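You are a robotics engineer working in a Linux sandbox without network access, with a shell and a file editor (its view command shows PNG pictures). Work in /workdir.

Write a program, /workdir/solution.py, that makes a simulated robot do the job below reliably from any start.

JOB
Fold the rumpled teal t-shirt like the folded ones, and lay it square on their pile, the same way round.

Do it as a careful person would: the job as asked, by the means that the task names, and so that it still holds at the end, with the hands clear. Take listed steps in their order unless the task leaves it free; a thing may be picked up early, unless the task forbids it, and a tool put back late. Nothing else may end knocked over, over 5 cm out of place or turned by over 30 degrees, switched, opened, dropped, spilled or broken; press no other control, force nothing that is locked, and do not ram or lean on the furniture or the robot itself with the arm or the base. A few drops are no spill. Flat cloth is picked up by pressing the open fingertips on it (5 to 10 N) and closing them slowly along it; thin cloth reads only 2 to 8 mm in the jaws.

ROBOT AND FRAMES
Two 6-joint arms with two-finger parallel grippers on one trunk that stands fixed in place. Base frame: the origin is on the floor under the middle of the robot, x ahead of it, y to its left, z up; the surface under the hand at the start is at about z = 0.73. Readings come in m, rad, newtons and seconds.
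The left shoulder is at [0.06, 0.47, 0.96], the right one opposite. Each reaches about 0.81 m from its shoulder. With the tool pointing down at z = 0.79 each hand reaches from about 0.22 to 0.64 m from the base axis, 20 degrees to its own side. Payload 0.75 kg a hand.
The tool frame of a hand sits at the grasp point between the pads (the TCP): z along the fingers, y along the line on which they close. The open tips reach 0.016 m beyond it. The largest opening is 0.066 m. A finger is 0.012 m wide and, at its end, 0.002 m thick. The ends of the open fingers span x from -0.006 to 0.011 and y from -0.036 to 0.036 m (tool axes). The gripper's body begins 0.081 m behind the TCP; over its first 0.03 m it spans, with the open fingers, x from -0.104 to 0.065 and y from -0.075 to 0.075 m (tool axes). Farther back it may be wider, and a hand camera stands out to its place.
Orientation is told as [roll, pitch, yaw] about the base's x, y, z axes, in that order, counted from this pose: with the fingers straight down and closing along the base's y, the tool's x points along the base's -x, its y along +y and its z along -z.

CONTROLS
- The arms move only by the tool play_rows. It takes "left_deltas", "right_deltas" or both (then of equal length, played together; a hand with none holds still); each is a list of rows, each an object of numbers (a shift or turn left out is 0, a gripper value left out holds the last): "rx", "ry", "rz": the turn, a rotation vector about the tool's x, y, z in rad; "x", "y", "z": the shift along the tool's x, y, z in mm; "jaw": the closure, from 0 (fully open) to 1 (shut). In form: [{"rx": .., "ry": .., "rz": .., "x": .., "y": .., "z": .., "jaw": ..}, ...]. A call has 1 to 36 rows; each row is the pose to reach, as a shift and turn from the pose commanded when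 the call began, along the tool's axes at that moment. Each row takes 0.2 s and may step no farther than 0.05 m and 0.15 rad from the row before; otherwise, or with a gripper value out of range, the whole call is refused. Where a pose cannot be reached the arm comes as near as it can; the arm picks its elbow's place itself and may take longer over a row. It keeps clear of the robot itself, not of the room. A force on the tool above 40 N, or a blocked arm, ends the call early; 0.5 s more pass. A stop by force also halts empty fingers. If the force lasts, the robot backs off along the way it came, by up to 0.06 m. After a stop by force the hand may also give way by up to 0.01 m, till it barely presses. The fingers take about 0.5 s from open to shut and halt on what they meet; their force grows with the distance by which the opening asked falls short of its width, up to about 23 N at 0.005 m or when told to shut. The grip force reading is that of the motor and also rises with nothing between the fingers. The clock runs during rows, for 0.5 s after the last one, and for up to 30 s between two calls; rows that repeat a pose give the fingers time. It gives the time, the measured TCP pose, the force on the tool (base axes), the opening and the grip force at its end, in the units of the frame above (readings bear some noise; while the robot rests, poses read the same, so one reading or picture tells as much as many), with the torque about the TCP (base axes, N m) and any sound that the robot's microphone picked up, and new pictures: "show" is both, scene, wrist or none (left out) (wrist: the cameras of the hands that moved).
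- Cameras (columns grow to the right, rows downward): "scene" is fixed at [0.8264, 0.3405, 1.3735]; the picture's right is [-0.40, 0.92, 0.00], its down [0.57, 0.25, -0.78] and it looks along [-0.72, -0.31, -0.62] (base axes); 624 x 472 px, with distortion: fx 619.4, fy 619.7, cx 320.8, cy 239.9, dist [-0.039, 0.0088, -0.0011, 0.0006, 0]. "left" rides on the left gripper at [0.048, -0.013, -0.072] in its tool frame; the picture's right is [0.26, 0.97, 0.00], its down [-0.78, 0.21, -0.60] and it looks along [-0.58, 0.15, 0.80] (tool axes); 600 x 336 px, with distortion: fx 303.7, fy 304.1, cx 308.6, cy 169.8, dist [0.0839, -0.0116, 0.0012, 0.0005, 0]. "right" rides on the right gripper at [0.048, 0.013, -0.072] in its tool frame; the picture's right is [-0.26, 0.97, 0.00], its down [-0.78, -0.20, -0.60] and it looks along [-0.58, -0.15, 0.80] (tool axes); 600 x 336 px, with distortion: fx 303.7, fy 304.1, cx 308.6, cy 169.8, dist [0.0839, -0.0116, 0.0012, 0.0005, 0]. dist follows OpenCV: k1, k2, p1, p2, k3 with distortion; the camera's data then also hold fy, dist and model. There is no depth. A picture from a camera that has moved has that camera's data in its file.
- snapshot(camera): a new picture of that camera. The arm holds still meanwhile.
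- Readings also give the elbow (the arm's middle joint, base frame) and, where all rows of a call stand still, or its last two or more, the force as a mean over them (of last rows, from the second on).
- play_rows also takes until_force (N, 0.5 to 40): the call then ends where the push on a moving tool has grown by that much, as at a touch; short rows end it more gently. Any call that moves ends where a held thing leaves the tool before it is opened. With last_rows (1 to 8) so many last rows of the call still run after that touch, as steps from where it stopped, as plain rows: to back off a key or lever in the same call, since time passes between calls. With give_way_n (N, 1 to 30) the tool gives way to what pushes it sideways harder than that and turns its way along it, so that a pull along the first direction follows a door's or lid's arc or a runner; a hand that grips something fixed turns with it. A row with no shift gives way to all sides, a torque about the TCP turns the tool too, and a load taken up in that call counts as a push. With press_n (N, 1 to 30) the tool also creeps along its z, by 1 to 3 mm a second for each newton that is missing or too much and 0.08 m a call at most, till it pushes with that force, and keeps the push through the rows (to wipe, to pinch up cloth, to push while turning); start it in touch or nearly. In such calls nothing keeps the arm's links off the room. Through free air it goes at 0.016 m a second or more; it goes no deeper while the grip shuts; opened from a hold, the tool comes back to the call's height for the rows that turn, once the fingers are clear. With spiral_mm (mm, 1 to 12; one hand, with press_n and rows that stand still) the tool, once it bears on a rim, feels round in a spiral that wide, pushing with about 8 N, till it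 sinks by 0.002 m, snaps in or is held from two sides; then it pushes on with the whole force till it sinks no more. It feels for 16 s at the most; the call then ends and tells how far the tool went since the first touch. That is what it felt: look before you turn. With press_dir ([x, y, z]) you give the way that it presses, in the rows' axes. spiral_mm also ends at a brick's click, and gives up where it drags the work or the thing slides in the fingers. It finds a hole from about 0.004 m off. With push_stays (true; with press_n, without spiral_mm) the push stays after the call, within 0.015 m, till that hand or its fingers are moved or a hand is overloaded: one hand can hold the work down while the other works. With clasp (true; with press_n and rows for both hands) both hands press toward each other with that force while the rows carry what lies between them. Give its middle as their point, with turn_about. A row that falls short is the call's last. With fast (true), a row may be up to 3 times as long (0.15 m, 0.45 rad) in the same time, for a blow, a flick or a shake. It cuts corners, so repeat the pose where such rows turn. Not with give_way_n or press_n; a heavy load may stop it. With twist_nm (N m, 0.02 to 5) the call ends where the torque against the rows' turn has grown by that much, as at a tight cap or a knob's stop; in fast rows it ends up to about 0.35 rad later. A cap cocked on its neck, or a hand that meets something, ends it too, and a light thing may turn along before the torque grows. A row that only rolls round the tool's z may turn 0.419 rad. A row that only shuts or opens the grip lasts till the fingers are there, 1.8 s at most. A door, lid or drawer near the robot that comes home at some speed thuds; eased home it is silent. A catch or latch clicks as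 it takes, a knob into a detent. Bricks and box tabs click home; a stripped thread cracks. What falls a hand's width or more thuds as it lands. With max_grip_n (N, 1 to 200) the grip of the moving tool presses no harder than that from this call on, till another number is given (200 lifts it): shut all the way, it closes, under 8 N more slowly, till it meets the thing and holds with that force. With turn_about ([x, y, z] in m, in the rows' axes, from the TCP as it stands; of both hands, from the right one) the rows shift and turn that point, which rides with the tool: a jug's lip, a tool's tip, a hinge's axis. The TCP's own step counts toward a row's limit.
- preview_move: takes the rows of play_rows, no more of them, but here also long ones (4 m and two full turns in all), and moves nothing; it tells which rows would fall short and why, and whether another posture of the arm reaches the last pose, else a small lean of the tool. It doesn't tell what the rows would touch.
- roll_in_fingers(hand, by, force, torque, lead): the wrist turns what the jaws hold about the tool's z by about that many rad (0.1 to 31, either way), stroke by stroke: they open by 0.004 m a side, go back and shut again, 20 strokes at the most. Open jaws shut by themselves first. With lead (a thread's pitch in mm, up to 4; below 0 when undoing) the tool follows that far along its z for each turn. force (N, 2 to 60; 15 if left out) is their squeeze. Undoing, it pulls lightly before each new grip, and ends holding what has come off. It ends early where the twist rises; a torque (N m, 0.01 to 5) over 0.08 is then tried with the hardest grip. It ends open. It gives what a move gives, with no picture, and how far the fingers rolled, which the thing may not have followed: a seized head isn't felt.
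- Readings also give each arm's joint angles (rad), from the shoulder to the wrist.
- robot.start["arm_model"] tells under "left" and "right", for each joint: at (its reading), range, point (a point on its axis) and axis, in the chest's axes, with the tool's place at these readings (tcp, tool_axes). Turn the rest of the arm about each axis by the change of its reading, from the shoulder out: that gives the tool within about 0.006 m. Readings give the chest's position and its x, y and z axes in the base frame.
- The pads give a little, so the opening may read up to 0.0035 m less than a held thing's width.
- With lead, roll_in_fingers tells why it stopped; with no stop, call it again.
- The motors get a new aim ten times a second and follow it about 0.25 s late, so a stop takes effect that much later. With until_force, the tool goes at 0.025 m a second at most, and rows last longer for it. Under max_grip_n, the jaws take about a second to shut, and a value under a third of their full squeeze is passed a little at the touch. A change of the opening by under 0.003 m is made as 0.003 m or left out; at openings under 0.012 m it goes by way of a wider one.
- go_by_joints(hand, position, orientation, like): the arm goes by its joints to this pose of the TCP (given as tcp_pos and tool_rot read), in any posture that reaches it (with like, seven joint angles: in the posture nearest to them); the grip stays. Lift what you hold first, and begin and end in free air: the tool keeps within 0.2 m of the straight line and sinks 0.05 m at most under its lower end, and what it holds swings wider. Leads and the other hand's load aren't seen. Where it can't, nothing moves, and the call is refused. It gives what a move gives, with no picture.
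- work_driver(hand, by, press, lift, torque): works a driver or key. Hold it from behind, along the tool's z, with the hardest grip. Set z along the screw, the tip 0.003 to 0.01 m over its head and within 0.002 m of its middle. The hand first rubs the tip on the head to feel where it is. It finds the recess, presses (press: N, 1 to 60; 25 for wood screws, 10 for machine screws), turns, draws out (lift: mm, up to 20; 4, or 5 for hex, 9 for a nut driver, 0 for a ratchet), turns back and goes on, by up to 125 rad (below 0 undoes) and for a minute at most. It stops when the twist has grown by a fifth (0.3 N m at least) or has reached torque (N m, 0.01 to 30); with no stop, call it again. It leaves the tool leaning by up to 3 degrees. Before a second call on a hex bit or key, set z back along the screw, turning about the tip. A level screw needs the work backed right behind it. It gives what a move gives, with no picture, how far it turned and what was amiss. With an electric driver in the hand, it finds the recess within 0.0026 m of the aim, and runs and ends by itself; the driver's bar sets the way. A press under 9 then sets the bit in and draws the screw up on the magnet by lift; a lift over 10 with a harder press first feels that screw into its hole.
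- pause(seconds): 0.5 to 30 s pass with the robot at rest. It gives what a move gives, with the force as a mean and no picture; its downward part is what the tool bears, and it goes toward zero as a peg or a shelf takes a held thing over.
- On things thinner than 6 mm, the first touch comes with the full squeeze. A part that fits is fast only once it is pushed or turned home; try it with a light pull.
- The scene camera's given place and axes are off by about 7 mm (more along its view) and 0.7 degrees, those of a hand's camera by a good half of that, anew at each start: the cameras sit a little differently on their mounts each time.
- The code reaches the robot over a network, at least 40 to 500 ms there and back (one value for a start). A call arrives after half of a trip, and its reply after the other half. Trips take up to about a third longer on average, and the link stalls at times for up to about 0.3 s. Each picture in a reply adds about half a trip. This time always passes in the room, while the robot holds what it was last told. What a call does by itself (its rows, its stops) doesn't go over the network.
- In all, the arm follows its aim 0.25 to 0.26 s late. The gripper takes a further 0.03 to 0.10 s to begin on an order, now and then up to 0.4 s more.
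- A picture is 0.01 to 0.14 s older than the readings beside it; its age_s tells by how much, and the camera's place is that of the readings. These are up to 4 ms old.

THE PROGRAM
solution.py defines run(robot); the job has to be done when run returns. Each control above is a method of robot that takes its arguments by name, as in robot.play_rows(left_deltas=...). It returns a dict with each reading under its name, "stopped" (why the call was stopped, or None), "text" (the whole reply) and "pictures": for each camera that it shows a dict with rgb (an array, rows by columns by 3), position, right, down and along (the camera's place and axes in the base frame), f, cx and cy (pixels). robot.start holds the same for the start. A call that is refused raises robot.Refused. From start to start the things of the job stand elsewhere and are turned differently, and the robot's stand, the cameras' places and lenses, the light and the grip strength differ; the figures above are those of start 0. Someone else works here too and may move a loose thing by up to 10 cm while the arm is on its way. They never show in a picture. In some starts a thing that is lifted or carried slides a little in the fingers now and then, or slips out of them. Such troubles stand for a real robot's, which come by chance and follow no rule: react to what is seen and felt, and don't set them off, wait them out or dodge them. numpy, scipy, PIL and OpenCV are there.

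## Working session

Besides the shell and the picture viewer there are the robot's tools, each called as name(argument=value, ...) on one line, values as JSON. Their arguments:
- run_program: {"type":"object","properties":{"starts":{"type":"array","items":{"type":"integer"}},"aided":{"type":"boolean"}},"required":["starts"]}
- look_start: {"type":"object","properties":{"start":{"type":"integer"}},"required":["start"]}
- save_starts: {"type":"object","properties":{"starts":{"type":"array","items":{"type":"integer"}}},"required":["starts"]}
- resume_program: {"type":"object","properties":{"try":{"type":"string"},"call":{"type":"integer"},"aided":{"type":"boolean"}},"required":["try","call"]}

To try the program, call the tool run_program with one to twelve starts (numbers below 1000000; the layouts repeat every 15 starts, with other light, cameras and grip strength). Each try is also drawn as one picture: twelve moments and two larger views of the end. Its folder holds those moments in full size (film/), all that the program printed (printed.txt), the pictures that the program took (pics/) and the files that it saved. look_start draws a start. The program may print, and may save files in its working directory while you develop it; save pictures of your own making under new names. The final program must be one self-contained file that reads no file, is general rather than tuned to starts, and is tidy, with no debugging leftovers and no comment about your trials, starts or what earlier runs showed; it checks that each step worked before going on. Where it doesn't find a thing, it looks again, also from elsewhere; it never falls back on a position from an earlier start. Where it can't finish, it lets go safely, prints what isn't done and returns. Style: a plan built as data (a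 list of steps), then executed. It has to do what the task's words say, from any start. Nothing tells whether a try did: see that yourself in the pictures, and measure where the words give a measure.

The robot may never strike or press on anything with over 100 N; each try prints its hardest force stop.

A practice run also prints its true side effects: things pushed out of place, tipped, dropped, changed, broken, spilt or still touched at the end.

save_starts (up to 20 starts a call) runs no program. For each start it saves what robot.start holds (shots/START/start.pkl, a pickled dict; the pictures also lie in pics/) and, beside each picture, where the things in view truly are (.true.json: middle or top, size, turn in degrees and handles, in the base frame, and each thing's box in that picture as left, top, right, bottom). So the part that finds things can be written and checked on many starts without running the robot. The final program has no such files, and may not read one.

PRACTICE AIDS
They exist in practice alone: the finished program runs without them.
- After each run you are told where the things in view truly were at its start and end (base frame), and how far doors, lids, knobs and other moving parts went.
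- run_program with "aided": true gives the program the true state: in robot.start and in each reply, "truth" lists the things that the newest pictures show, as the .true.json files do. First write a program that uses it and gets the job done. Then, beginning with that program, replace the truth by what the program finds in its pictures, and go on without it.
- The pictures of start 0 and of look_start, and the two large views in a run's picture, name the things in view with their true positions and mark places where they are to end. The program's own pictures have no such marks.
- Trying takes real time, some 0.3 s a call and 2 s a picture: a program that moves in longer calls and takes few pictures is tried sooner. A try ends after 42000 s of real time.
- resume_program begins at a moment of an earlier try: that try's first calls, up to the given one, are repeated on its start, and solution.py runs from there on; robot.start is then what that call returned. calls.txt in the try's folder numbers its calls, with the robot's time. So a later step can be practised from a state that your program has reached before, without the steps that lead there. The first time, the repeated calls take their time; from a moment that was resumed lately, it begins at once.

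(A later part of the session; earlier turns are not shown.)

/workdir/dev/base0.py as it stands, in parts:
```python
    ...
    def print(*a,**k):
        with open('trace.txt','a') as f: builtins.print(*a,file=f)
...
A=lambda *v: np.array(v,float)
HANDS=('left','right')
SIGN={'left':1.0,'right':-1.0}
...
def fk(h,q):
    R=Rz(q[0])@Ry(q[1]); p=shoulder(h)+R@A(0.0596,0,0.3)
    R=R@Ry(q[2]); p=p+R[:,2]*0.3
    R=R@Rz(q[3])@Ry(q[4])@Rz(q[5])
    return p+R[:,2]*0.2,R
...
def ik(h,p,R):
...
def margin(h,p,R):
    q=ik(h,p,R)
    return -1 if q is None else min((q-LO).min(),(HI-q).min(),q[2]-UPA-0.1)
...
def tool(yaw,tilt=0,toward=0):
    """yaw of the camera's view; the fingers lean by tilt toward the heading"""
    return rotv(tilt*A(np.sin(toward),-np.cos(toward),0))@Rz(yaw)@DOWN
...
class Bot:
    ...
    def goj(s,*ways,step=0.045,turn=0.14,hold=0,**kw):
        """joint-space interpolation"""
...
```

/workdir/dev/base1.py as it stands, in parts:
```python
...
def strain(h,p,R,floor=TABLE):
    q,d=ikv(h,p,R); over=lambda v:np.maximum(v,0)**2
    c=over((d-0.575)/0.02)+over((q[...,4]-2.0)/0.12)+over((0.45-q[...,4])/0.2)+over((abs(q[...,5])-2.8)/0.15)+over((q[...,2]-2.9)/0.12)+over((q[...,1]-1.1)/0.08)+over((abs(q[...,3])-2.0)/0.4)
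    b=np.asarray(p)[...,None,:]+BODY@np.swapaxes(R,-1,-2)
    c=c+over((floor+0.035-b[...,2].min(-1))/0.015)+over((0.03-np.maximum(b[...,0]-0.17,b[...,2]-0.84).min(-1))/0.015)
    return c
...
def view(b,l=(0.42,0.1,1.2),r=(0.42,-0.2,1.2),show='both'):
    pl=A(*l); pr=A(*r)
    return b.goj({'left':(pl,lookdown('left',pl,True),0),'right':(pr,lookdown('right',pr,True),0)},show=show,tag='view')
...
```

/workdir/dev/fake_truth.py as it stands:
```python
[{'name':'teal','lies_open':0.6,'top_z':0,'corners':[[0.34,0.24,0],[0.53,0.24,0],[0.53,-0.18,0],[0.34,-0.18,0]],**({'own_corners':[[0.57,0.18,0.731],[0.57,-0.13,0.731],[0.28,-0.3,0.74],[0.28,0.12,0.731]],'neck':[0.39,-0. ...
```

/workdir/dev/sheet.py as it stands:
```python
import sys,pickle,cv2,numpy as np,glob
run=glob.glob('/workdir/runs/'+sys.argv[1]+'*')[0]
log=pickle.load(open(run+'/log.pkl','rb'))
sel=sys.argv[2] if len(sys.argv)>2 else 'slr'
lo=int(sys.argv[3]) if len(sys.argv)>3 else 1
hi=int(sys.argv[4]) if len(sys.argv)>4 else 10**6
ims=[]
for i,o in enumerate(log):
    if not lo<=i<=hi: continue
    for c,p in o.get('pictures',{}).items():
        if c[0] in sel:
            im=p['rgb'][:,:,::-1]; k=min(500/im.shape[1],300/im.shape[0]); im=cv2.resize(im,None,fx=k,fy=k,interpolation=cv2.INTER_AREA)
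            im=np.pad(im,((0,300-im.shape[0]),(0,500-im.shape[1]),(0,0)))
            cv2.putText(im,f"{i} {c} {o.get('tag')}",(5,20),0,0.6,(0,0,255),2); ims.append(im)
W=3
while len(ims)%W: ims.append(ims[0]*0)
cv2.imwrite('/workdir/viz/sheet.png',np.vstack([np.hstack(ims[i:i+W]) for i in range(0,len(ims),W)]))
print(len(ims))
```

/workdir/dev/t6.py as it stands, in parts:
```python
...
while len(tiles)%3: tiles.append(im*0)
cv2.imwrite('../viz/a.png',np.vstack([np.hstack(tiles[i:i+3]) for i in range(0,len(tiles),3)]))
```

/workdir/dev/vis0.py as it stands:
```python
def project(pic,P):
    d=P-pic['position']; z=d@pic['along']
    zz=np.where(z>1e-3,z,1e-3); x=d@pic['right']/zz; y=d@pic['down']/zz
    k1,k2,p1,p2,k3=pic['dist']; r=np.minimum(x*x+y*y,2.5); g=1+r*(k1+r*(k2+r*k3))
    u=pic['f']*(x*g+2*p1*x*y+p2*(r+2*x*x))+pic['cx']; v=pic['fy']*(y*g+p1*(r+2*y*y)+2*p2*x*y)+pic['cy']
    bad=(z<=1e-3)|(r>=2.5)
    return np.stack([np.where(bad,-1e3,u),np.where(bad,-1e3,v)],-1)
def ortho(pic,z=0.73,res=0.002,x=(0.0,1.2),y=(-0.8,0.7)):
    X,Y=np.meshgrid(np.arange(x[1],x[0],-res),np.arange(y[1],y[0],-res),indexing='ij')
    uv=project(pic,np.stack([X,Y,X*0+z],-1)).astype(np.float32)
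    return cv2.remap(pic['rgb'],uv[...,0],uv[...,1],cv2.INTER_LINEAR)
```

View /workdir/viz/a0.png

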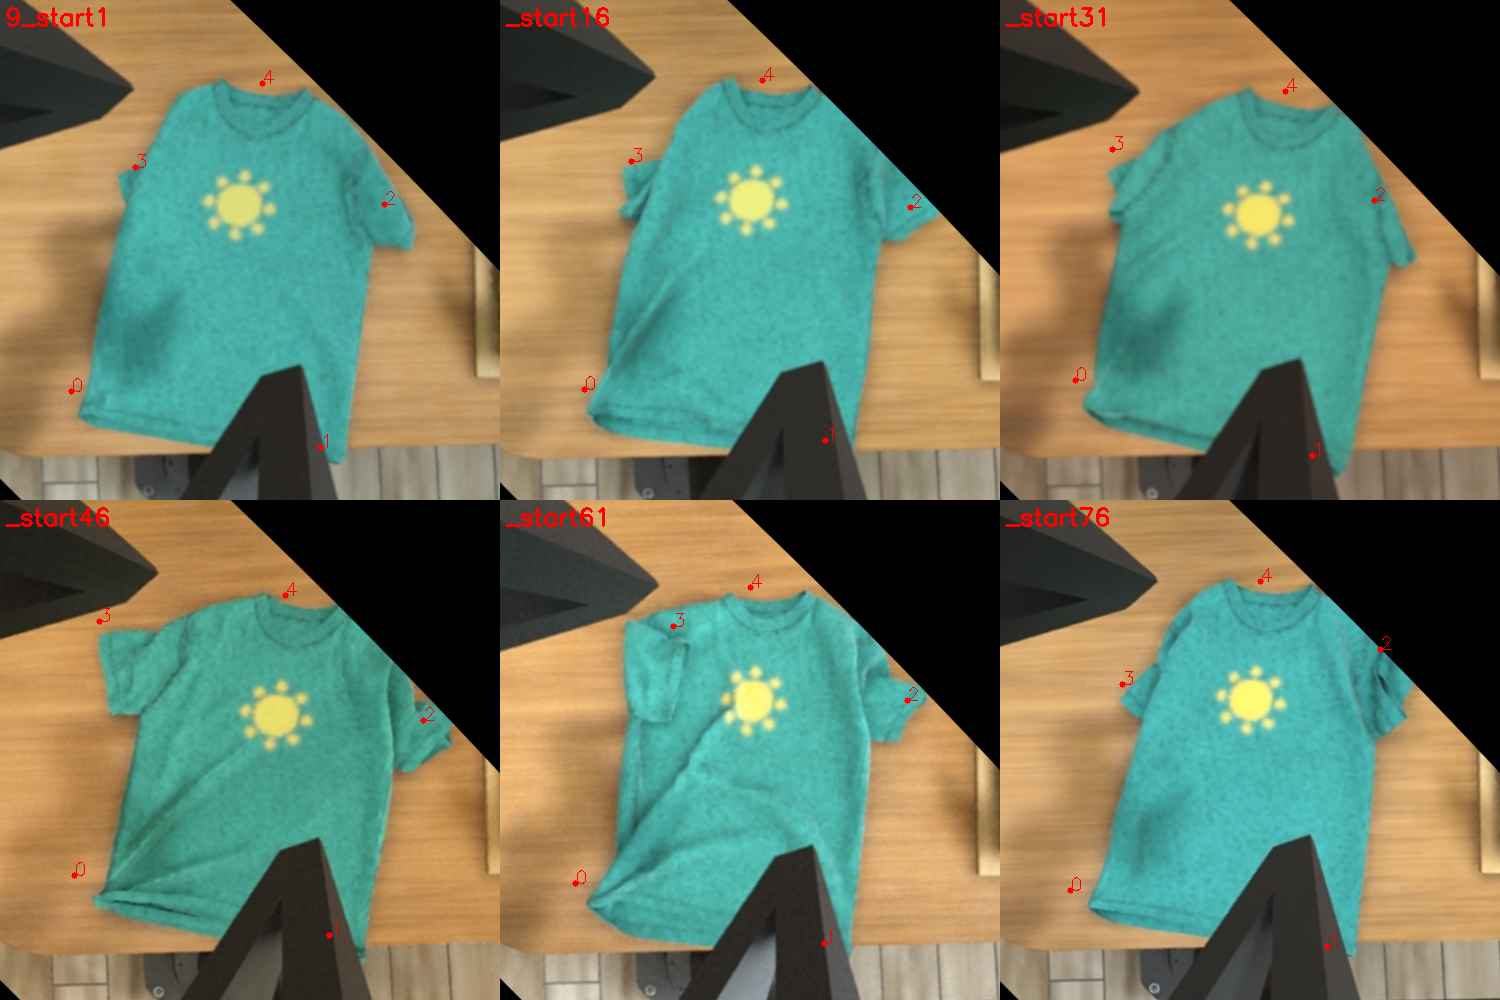

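View /workdir/viz/a1.png

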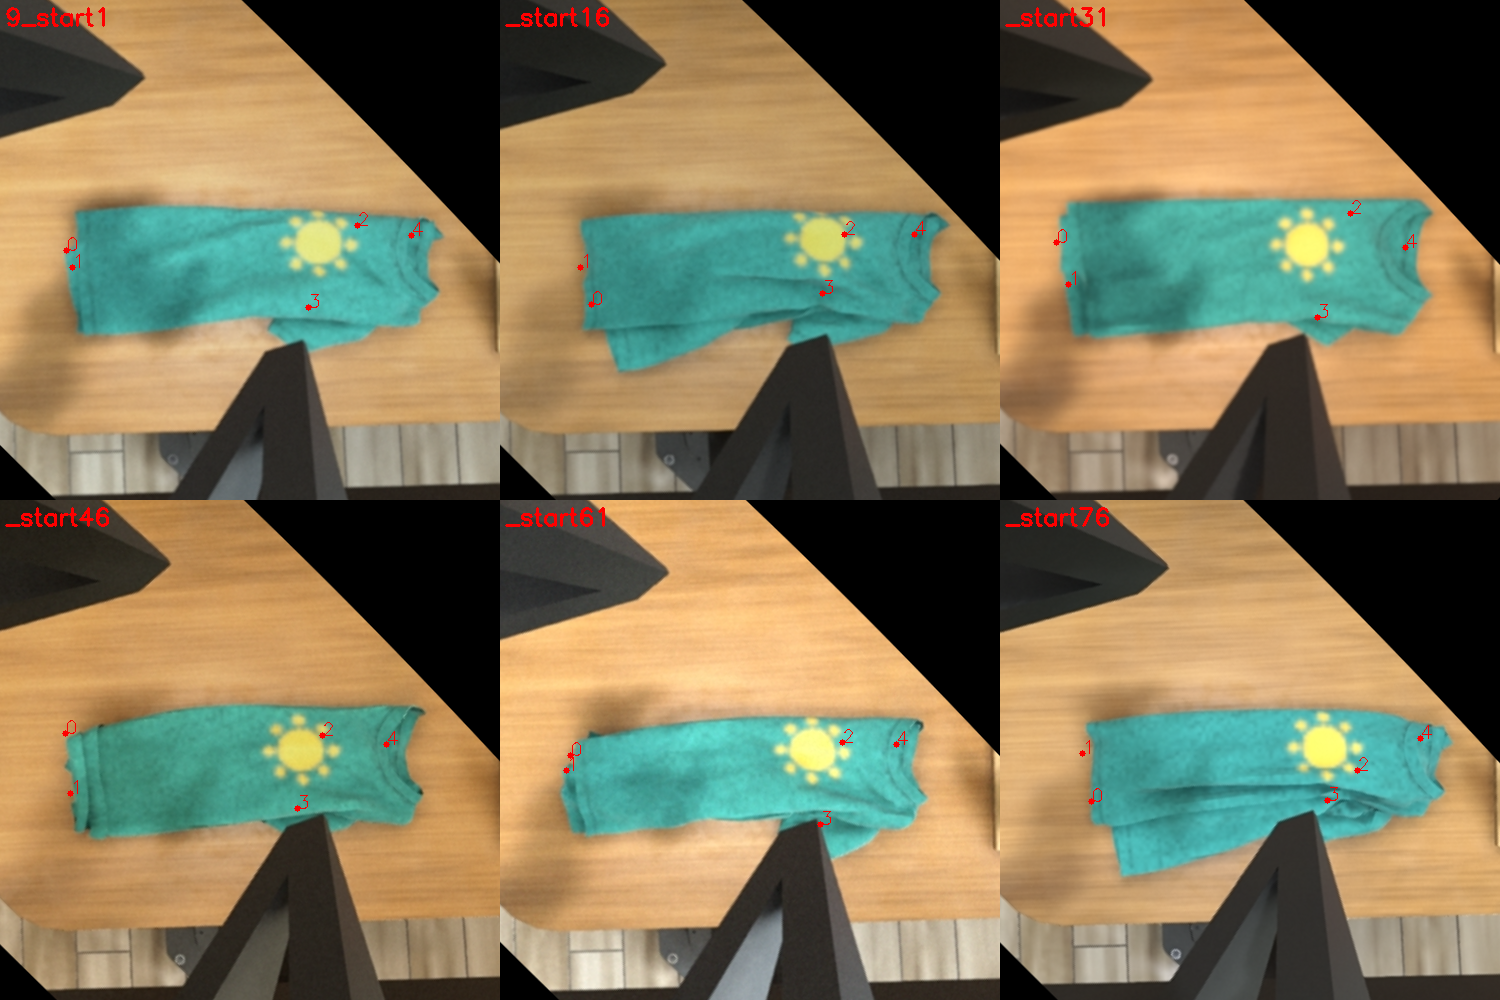

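View /workdir/viz/a2.png

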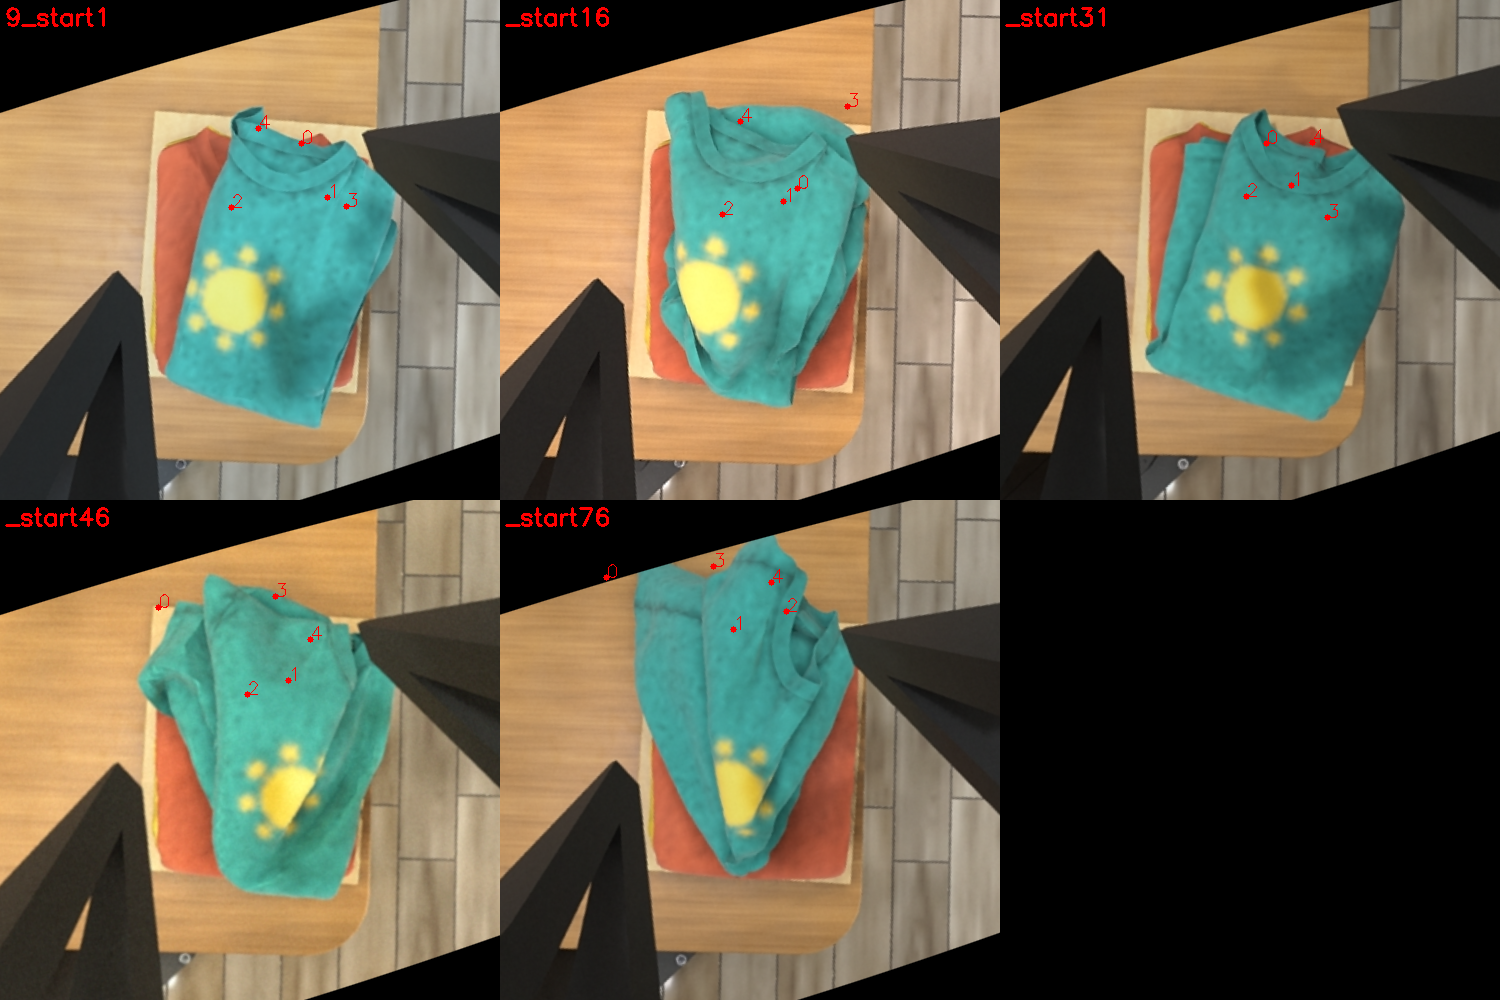

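```bash
cd /workdir/dev; python sheet.py 009_start31 slr 12 25; python - <<'E'
import pickle,glob
for r in sorted(glob.glob('/workdir/runs/009*')):
    log=pickle.load(open(r+'/log.pkl','rb'))
    print(r[-8:],[(i,t['top_z'],t['lies_open']) for i,o in enumerate(log) for t in o.get('truth',[]) if 'teal' in t['name'] and o['tag'] in('view','snap')])
for t in log[-1]['truth']: print(t)
print({k:v for k,v in log[-1]['pictures']['right'].items() if k!='rgb'})
E
```

```text
21
9_start1 [(5, 0.763, 0.64), (11, 0.767, 0.83), (18, 0.766, 0.41), (23, 1.012, 0.11), (26, 0.827, 0.21)]
_start16 [(5, 0.761, 0.64), (11, 0.766, 0.83), (18, 0.766, 0.42), (23, 0.997, 0.14), (26, 0.841, 0.23)]
_start31 [(5, 0.759, 0.62), (11, 0.76, 0.86), (18, 0.762, 0.45), (23, 1.013, 0.09), (26, 0.821, 0.25)]
_start46 [(5, 0.76, 0.64), (11, 0.761, 0.87), (18, 0.766, 0.39), (23, 0.989, 0.13), (26, 0.84, 0.25)]
_start61 [(5, 0.766, 0.61), (11, 0.764, 0.83), (17, 0.767, 0.38)]
_start76 [(5, 0.77, 0.63), (11, 0.761, 0.83), (17, 0.771, 0.43), (22, 0.995, 0.17), (25, 0.856, 0.26)]
{'name': 'small teal t-shirt', 'centre': [0.481, -0.356, 0.798], 'corners': [[0.318, -0.346, 0.788], [0.491, -0.441, 0.797], [0.588, -0.371, 0.82], [0.591, -0.246, 0.74]], 'top_z': 0.856, 'own_corners': [[0.558, -0.245, 0.732], [0.516, -0.347, 0.797], [0.531, -0.389, 0.815], [0.567, -0.331, 0.743]], 'lies_open': 0.26, 'neck': [0.554, -0.377, 0.814]}
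{'name': 'folded orange t-shirt', 'centre': [0.421, -0.361, 0.769], 'size': [0.189, 0.229, 0.021], 'yaw': -91.0, 'tilt': 0, 'foot_top_z': [0.759, 0.78]}
{'name': 'folded yellow t-shirt', 'centre': [0.431, -0.36, 0.748], 'size': [0.189, 0.229, 0.021], 'yaw': -94.0, 'tilt': 0, 'foot_top_z': [0.736, 0.76]}
{'name': 'linen board', 'centre': [0.426, -0.357, 0.734], 'size': [0.21, 0.25, 0.008], 'yaw': -92.0, 'tilt': 0, 'foot_top_z': [0.73, 0.738]}
{'position': array([ 0.4186, -0.3634,  1.1258]), 'right': array([ 0.2844, -0.9583, -0.027 ]), 'down': array([-0.9572, -0.2854,  0.0472]), 'along': array([-0.053 ,  0.0124, -0.9985]), 'f': 303.7, 'cx': 308.6, 'cy': 169.8, 'fy': 304.1, 'dist': array([ 0.0839, -0.0116,  0.0012,  0.0005,  0.    ]), 'model': 'radial', 'age_s': 0.045}
```

View /workdir/viz/sheet.png

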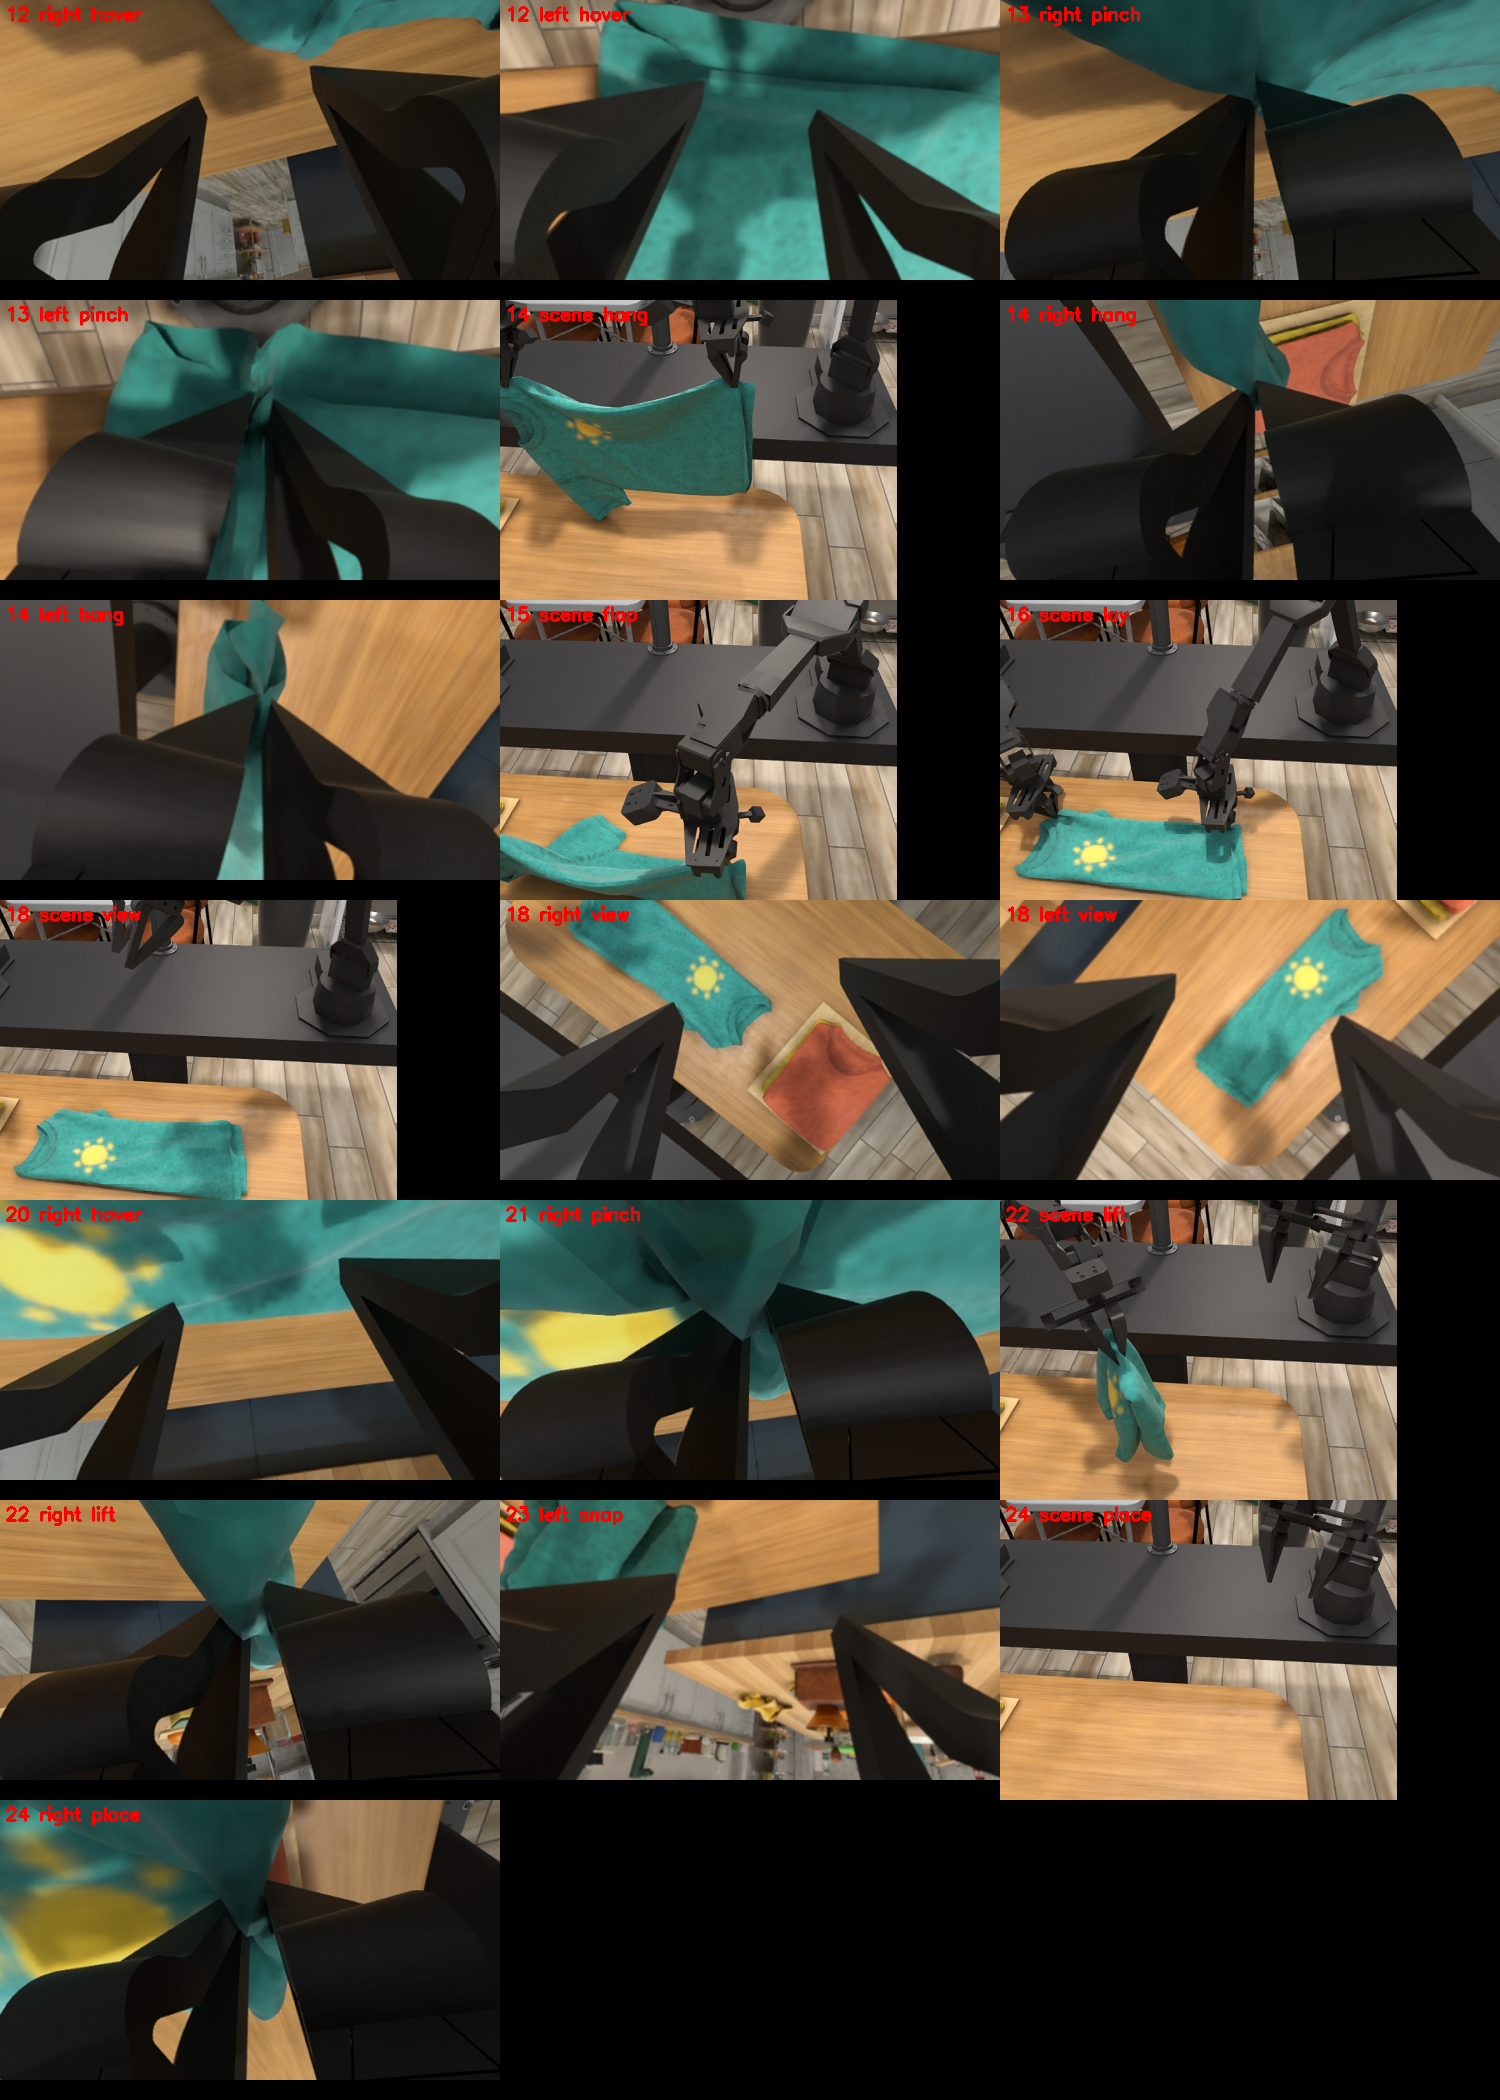

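```bash
cd /workdir/dev; cat fake.py mk.sh; cat > e7.py <<'E'
def main(b):
    rng=np.random.default_rng(1)
    view(b,l=(0.42,0.15,1.2),r=(0.42,-0.2,1.2))
    def draw(h):
        while True:
            p=A(rng.uniform(0.28,0.65),SIGN[h]*rng.uniform(0.16,0.45 if h=='right' else 0.3),rng.choice([0.93,0.93,1.0,1.1,1.2]))
            yaw=rng.uniform(-3,3); 
            R=tool(yaw,rng.uniform(0,0.7),rng.uniform(-3.2,3.2))
            al=R@A(-0.58,0.15*SIGN[h],0.8)
            g=p+al*(0.73-p[2])/al[2]
            if al[2]<-0.7 and strain(h,p,R)<0.3 and margin(h,p,R)>0.1 and 0.25<g[0]<0.7 and -0.45<g[1]<0.2 and (p-0.2*R[:,2])[1]*SIGN[h]>0.14: return p,R
    P={h:sorted([draw(h) for i in range(30)],key=lambda t:ik(h,*t)[5]) for h in HANDS}
    for i in range(30):
        b.goj({h:P[h][i]+(0,) for h in HANDS},show='wrist',tag='cal',hold=1)
        if i%6==3:
            for k in (1,-1):
                Q={h:fk(h,ik(h,*P[h][i])+k*0.06*A(1,-1,1,1,1,1)) for h in HANDS}
                b.goj(Q,{h:P[h][i] for h in HANDS},show='wrist',tag='rep',hold=1)
    view(b,l=(0.42,0.15,1.2),r=(0.42,-0.2,1.2))
E
sh mk.sh base0.py base1.py e7.py; python fake.py 1 2>&1 | grep -E '!!|BAD|REFUSED|Error' | head; python fake.py 1 | tail -3 | cut -c1-200
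```

```text
# dry run of solution.py against an ideal arm (no cloth); prints reach warnings
import sys,pickle,os,numpy as np
src=open('/workdir/solution.py').read()
for st in map(int,sys.argv[1:]):
    g={}; exec(src,g); g['START']=st; print('== start',st)
    Rot=g['Rot']
    class F:
        Refused=Exception
        def __init__(s):
            s.start=pickle.load(open(f'/workdir/shots/{st%15}/start.pkl','rb'))
            import json; s.truth=json.load(open(f'/workdir/shots/{st%15}/pics/000_scene.true.json'))['things']; s.start['truth']=s.truth
            s.p={h:(np.array(s.start[h+'_tcp_pos']),g['rpy'](s.start[h+'_tool_rot'])) for h in ('left','right')}; s.t=0; s.n=0
        def reply(s):
            o=dict(s.start); o['time_s']=round(s.t,1)
            for h,(p,R) in s.p.items(): o[h+'_tcp_pos']=list(p); o[h+'_tool_rot']=list(Rot.from_matrix(R@g['DOWN']).as_euler('xyz'))
            if s.n>3 and os.path.exists('fake_truth.py'): o['truth']=eval(open('fake_truth.py').read())
            return {k:v for k,v in o.items() if k!='arm_model'}
        def snapshot(s,camera): return s.reply()
        def play_rows(s,**k):
            s.n+=1
            for h in s.p:
                rows=k.get(h+'_deltas')
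                if not rows: continue
                p0,R0=s.p[h]; last=s.p[h]; ql=g['ik'](h,*last)
                for i,r in enumerate(rows):
                    p=p0+R0@np.array([r[a] for a in 'xyz'])/1000; R=R0@g['rotv']([r['r'+a] for a in 'xyz'])
                    lim=3 if k.get('fast') else 1
                    if np.linalg.norm(p-last[0])>0.05*lim or Rot.from_matrix(last[1].T@R).magnitude()>0.15*lim: print('   REFUSED',h,i)
                    q=g['ik'](h,p,R)
                    if q is None or g['margin'](h,p,R)<0 or (ql is not None and abs(q-ql).max()>0.5): print('   BAD row',h,i,p,q)
                    last=(p,R); ql=q
                s.p[h]=last; n=len(rows)
            s.t+=0.2*n+0.7
            return s.reply()
    g['Bot'].save=lambda s:None
    def note(s,o,tag): s.o=o; s.log.append(o); print(' ',tag,o['time_s'],end=';')
    g['Bot'].note=note
    g['run'](F())
#!/bin/bash
cd /workdir/dev; cat "$@" > ../solution.py
== start 1
  view 4.1;  cal 12.0;  cal 13.3;  cal 16.2;  cal 18.3;  cal 20.8;  rep 22.5;  rep 24.2;  cal 26.3;  cal 28.4;  cal 30.1;  cal 31.8;  cal 33.9;  cal 36.2;  rep 37.9;  rep 39.6;  cal 41.3;  cal 43.6;  
```

run_program(starts=[1,16,31,46], aided=true)

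```text
start 1: the program ran to its end; ended at 106 s after 44 calls; force stops 0; side effects: none; picture: runs/010_start1/film.png
truly, at the start (base frame, m): small teal t-shirt middle [0.434, 0.141, 0.762], its own corners (two of the hem, then the upper outer ends) [[0.355, 0.149, 0.731], [0.428, 0.145, 0.731], [0.468, 0.036, 0.731], [0.392, 0.226, 0.731]], the middle of its top edge [0.514, 0.105, 0.735], 21% lying open; folded orange t-shirt middle [0.421, -0.361, 0.769], turned -91.0 degrees; folded yellow t-shirt middle [0.431, -0.36, 0.748], turned -94.0 degrees; linen board middle [0.426, -0.357, 0.734], turned -92.0 degrees
truly, at the end (base frame, m): small teal t-shirt middle [0.434, 0.141, 0.762], its own corners (two of the hem, then the upper outer ends) [[0.355, 0.149, 0.731], [0.428, 0.145, 0.731], [0.468, 0.036, 0.731], [0.392, 0.226, 0.731]], the middle of its top edge [0.514, 0.105, 0.735], 21% lying open

start 16: the program ran to its end; ended at 118 s after 44 calls; force stops 0; side effects: none; picture: runs/010_start16/film.png
truly, at the start (base frame, m): small teal t-shirt middle [0.434, 0.141, 0.762], its own corners (two of the hem, then the upper outer ends) [[0.355, 0.149, 0.731], [0.428, 0.145, 0.731], [0.468, 0.035, 0.731], [0.392, 0.225, 0.731]], the middle of its top edge [0.514, 0.105, 0.735], 21% lying open; folded orange t-shirt middle [0.421, -0.362, 0.769], turned -91.0 degrees; folded yellow t-shirt middle [0.431, -0.36, 0.748], turned -94.0 degrees; linen board middle [0.426, -0.357, 0.734], turned -92.0 degrees
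truly, at the end (base frame, m): small teal t-shirt middle [0.434, 0.141, 0.762], its own corners (two of the hem, then the upper outer ends) [[0.355, 0.149, 0.731], [0.428, 0.145, 0.731], [0.468, 0.035, 0.731], [0.392, 0.225, 0.731]], the middle of its top edge [0.514, 0.105, 0.735], 21% lying open

start 31: the program ran to its end; ended at 125 s after 44 calls; force stops 0; side effects: none; picture: runs/010_start31/film.png
truly, at the start (base frame, m): small teal t-shirt middle [0.434, 0.141, 0.762], its own corners (two of the hem, then the upper outer ends) [[0.355, 0.149, 0.731], [0.428, 0.145, 0.731], [0.468, 0.035, 0.731], [0.392, 0.225, 0.731]], the middle of its top edge [0.514, 0.105, 0.735], 21% lying open; folded orange t-shirt middle [0.421, -0.362, 0.769], turned -91.0 degrees; folded yellow t-shirt middle [0.431, -0.36, 0.748], turned -94.0 degrees; linen board middle [0.426, -0.357, 0.734], turned -92.0 degrees
truly, at the end (base frame, m): small teal t-shirt middle [0.434, 0.141, 0.762], its own corners (two of the hem, then the upper outer ends) [[0.355, 0.149, 0.731], [0.428, 0.145, 0.731], [0.468, 0.035, 0.731], [0.392, 0.225, 0.731]], the middle of its top edge [0.514, 0.105, 0.735], 21% lying open

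start 46: the program ran to its end; ended at 110 s after 44 calls; force stops 0; side effects: none; picture: runs/010_start46/film.png
truly, at the start (base frame, m): small teal t-shirt middle [0.434, 0.141, 0.762], its own corners (two of the hem, then the upper outer ends) [[0.355, 0.149, 0.731], [0.428, 0.145, 0.731], [0.468, 0.035, 0.731], [0.392, 0.225, 0.731]], the middle of its top edge [0.514, 0.105, 0.735], 21% lying open; folded orange t-shirt middle [0.421, -0.362, 0.769], turned -91.0 degrees; folded yellow t-shirt middle [0.431, -0.36, 0.748], turned -94.0 degrees; linen board middle [0.426, -0.357, 0.734], turned -92.0 degrees
truly, at the end (base frame, m): small teal t-shirt middle [0.434, 0.141, 0.762], its own corners (two of the hem, then the upper outer ends) [[0.355, 0.149, 0.731], [0.428, 0.145, 0.731], [0.468, 0.035, 0.731], [0.392, 0.225, 0.731]], the middle of its top edge [0.514, 0.105, 0.735], 21% lying open
```

```bash
cd /workdir/dev; cat > t7.py <<'E'
import sys,glob
exec(open('base0.py').read()); exec(open('vis0.py').read())
log=pickle.load(open('../runs/010_start1/log.pkl','rb'))
tiles=[]
for i in (1,3,9,15,22,30):
  for c in ('left','right'):
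    im=ortho(log[i]['pictures'][c],res=0.002,x=(0.1,0.85),y=(-0.6,0.4))[:375,:500,::-1].copy()
    cv2.putText(im,f'{i}{c}',(5,25),0,0.8,(0,0,255),2); tiles.append(im)
cv2.imwrite('../viz/a.png',np.vstack([np.hstack(tiles[i:i+3]) for i in range(0,len(tiles),3)]))
for i in (5,6,7,13,14,15): print(log[i]['tag'],log[i]['right_joint angles'],log[i]['right_tcp_pos'],log[i]['right_tool_rot'])
E
python t7.py; tail -2 ../runs/010_start1/trace.txt | cut -c1-200
```

```text
cal [0.391, 0.138, 0.0, 1.859, 0.04, 1.166, -2.131] [0.399, -0.3226, 0.9254] [-0.002, -0.042, 2.504]
cal [0.204, 0.216, 0.0, 1.724, -0.042, 1.206, -2.1] [0.4545, -0.3963, 0.9319] [0.025, 0.031, 2.318]
rep [0.202, 0.213, 0.0, 1.733, -0.042, 1.21, -2.098] [0.4519, -0.397, 0.9315] [0.031, 0.026, 2.316]
cal [0.045, 0.077, 0.0, 1.391, 0.068, 1.834, -1.203] [0.408, -0.4408, 1.0887] [0.175, -0.007, 1.258]
cal [0.304, 0.33, 0.0, 1.545, 0.021, 1.314, -0.995] [0.4698, -0.3372, 0.9351] [0.051, 0.009, 1.293]
rep [0.309, 0.335, 0.0, 1.548, 0.019, 1.318, -0.984] [0.4673, -0.3364, 0.932] [0.061, 0.017, 1.288]
[43] view t=104.8 real=268 l:[0.435 0.143 1.172] e=[  5.544  -5.161 -15.44 ] F=[4.8, -3.0, -1.2] w=0.066 r:[ 0.423 -0.197  1.174] e=[  2.893  -0.595 -11.536] F=[0.4, 1.7, -6.1] w=0.066
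[44] view t=105.9 real=272 l:[0.425 0.144 1.187] e=[  5.3  -5.8 -13.1] F=[7.6, -6.2, 2.6] w=0.066 r:[ 0.424 -0.199  1.188] e=[  3.6   0.6 -12.4] F=[1.4, 1.1, -6.7] w=0.066
```

View /workdir/viz/a.png

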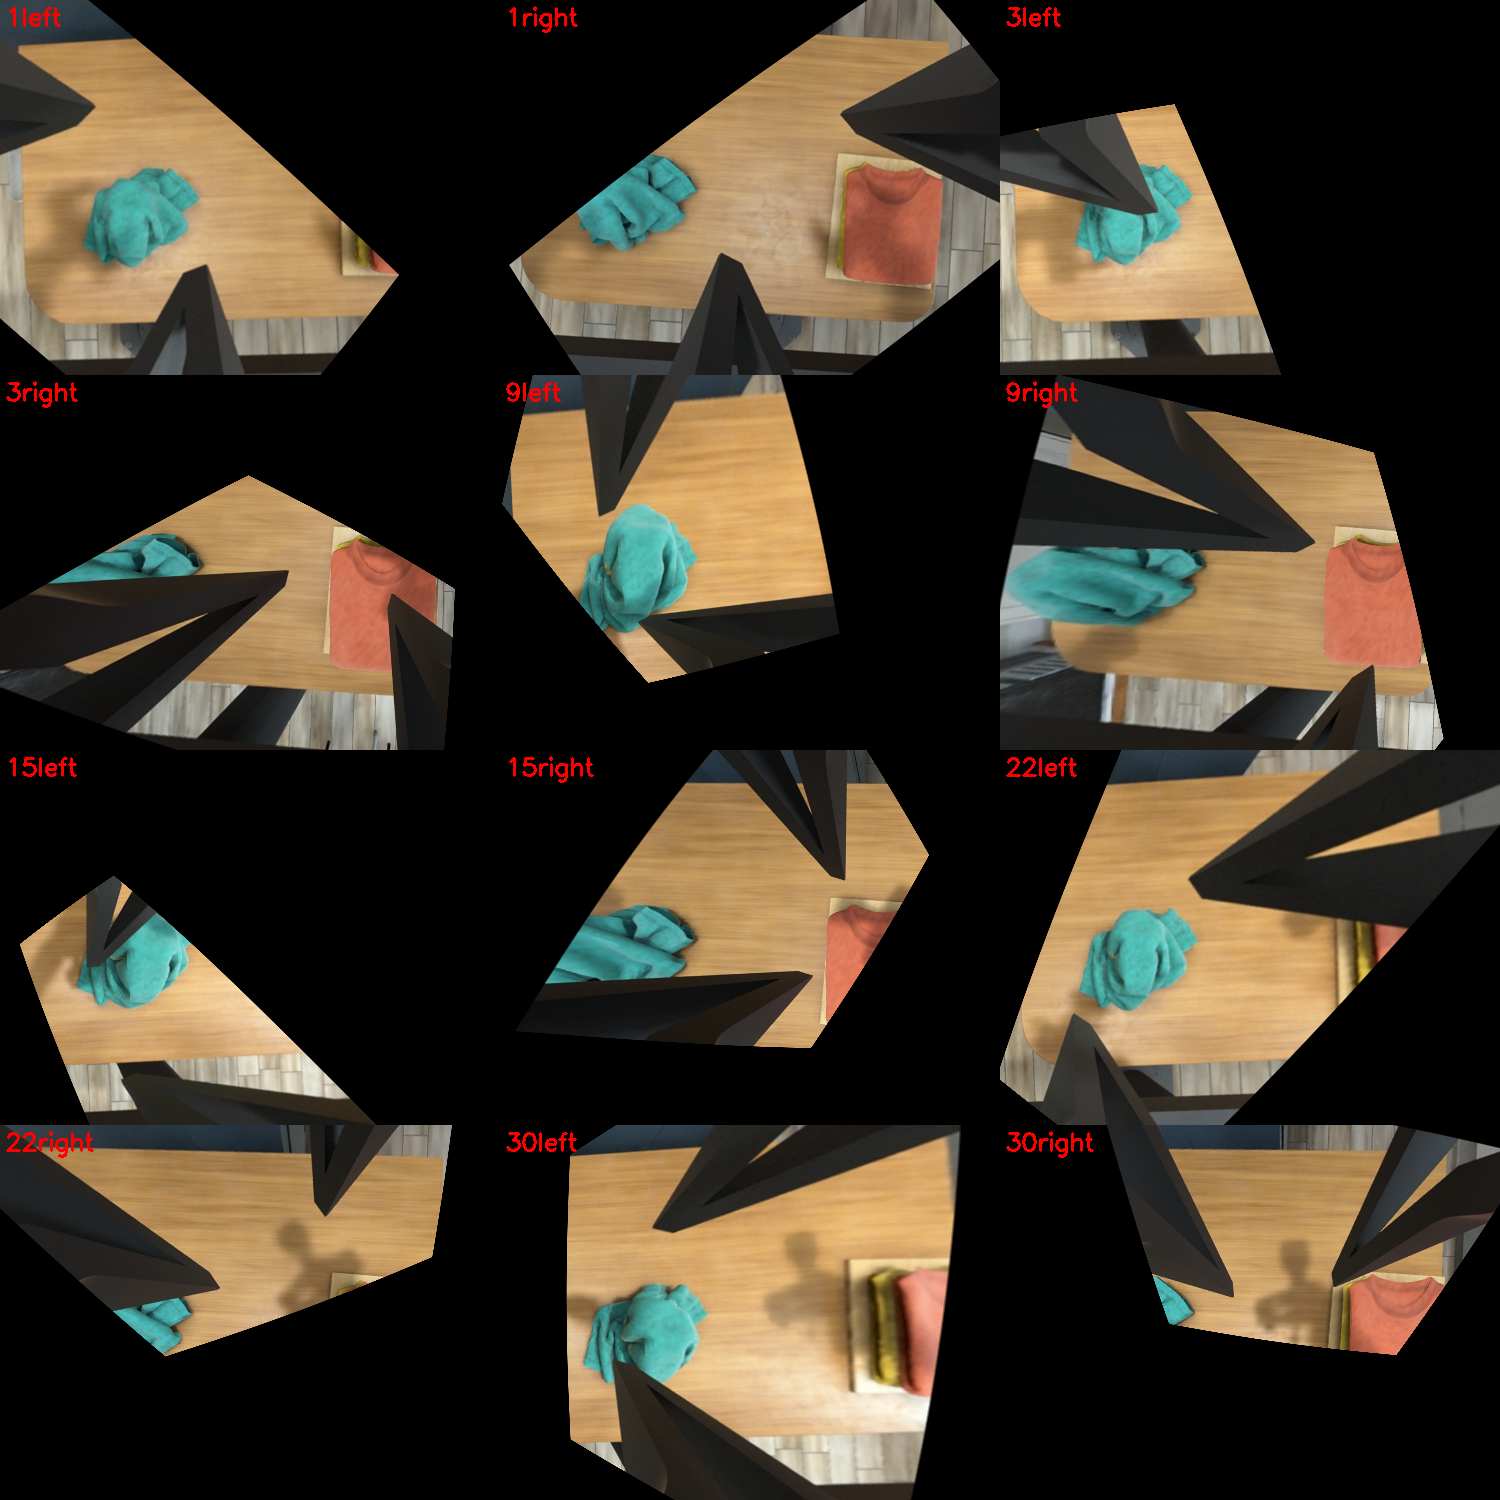

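```bash
cd /workdir/dev; cat > t8.py <<'E'
import sys,glob
exec(open('base0.py').read()); exec(open('vis0.py').read())
log=pickle.load(open('../runs/010_start31/log.pkl','rb'))
def band(im,m,s1=1.0,s2=6):
    L=np.log(im.astype(np.float32).sum(-1)+10); m=m.astype(np.float32)
    G=lambda a,s:cv2.GaussianBlur(a,(0,0),s)
    return (G(L*m,s1)/(G(m,s1)+1e-3)-G(L*m,s2)/(G(m,s2)+1e-3))*m
tiles=[]
for i,c in ((0,'scene'),(1,'left'),(1,'right'),(30,'left'),(30,'right'),(22,'left')):
    im=ortho(log[i]['pictures'][c],res=0.0014,x=(0.15,0.85),y=(-0.35,0.35))[:500,:500]
    hsv=cv2.cvtColor(im,cv2.COLOR_RGB2HSV); m=(hsv[...,0]>10)&(hsv[...,0]<22)&(hsv[...,1]>70)&(hsv[...,2]>90)
    m=cv2.erode(m.astype(np.uint8),np.ones((7,7)))
    t=np.clip(128+band(im,m)*2500,0,255).astype(np.uint8); cv2.putText(t,f'{i}{c}',(5,25),0,0.8,255,2); tiles.append(t)
cv2.imwrite('../viz/a.png',np.vstack([np.hstack(tiles[i:i+3]) for i in range(0,len(tiles),3)]))
E
python t8.py
```

```text
(no output)
```

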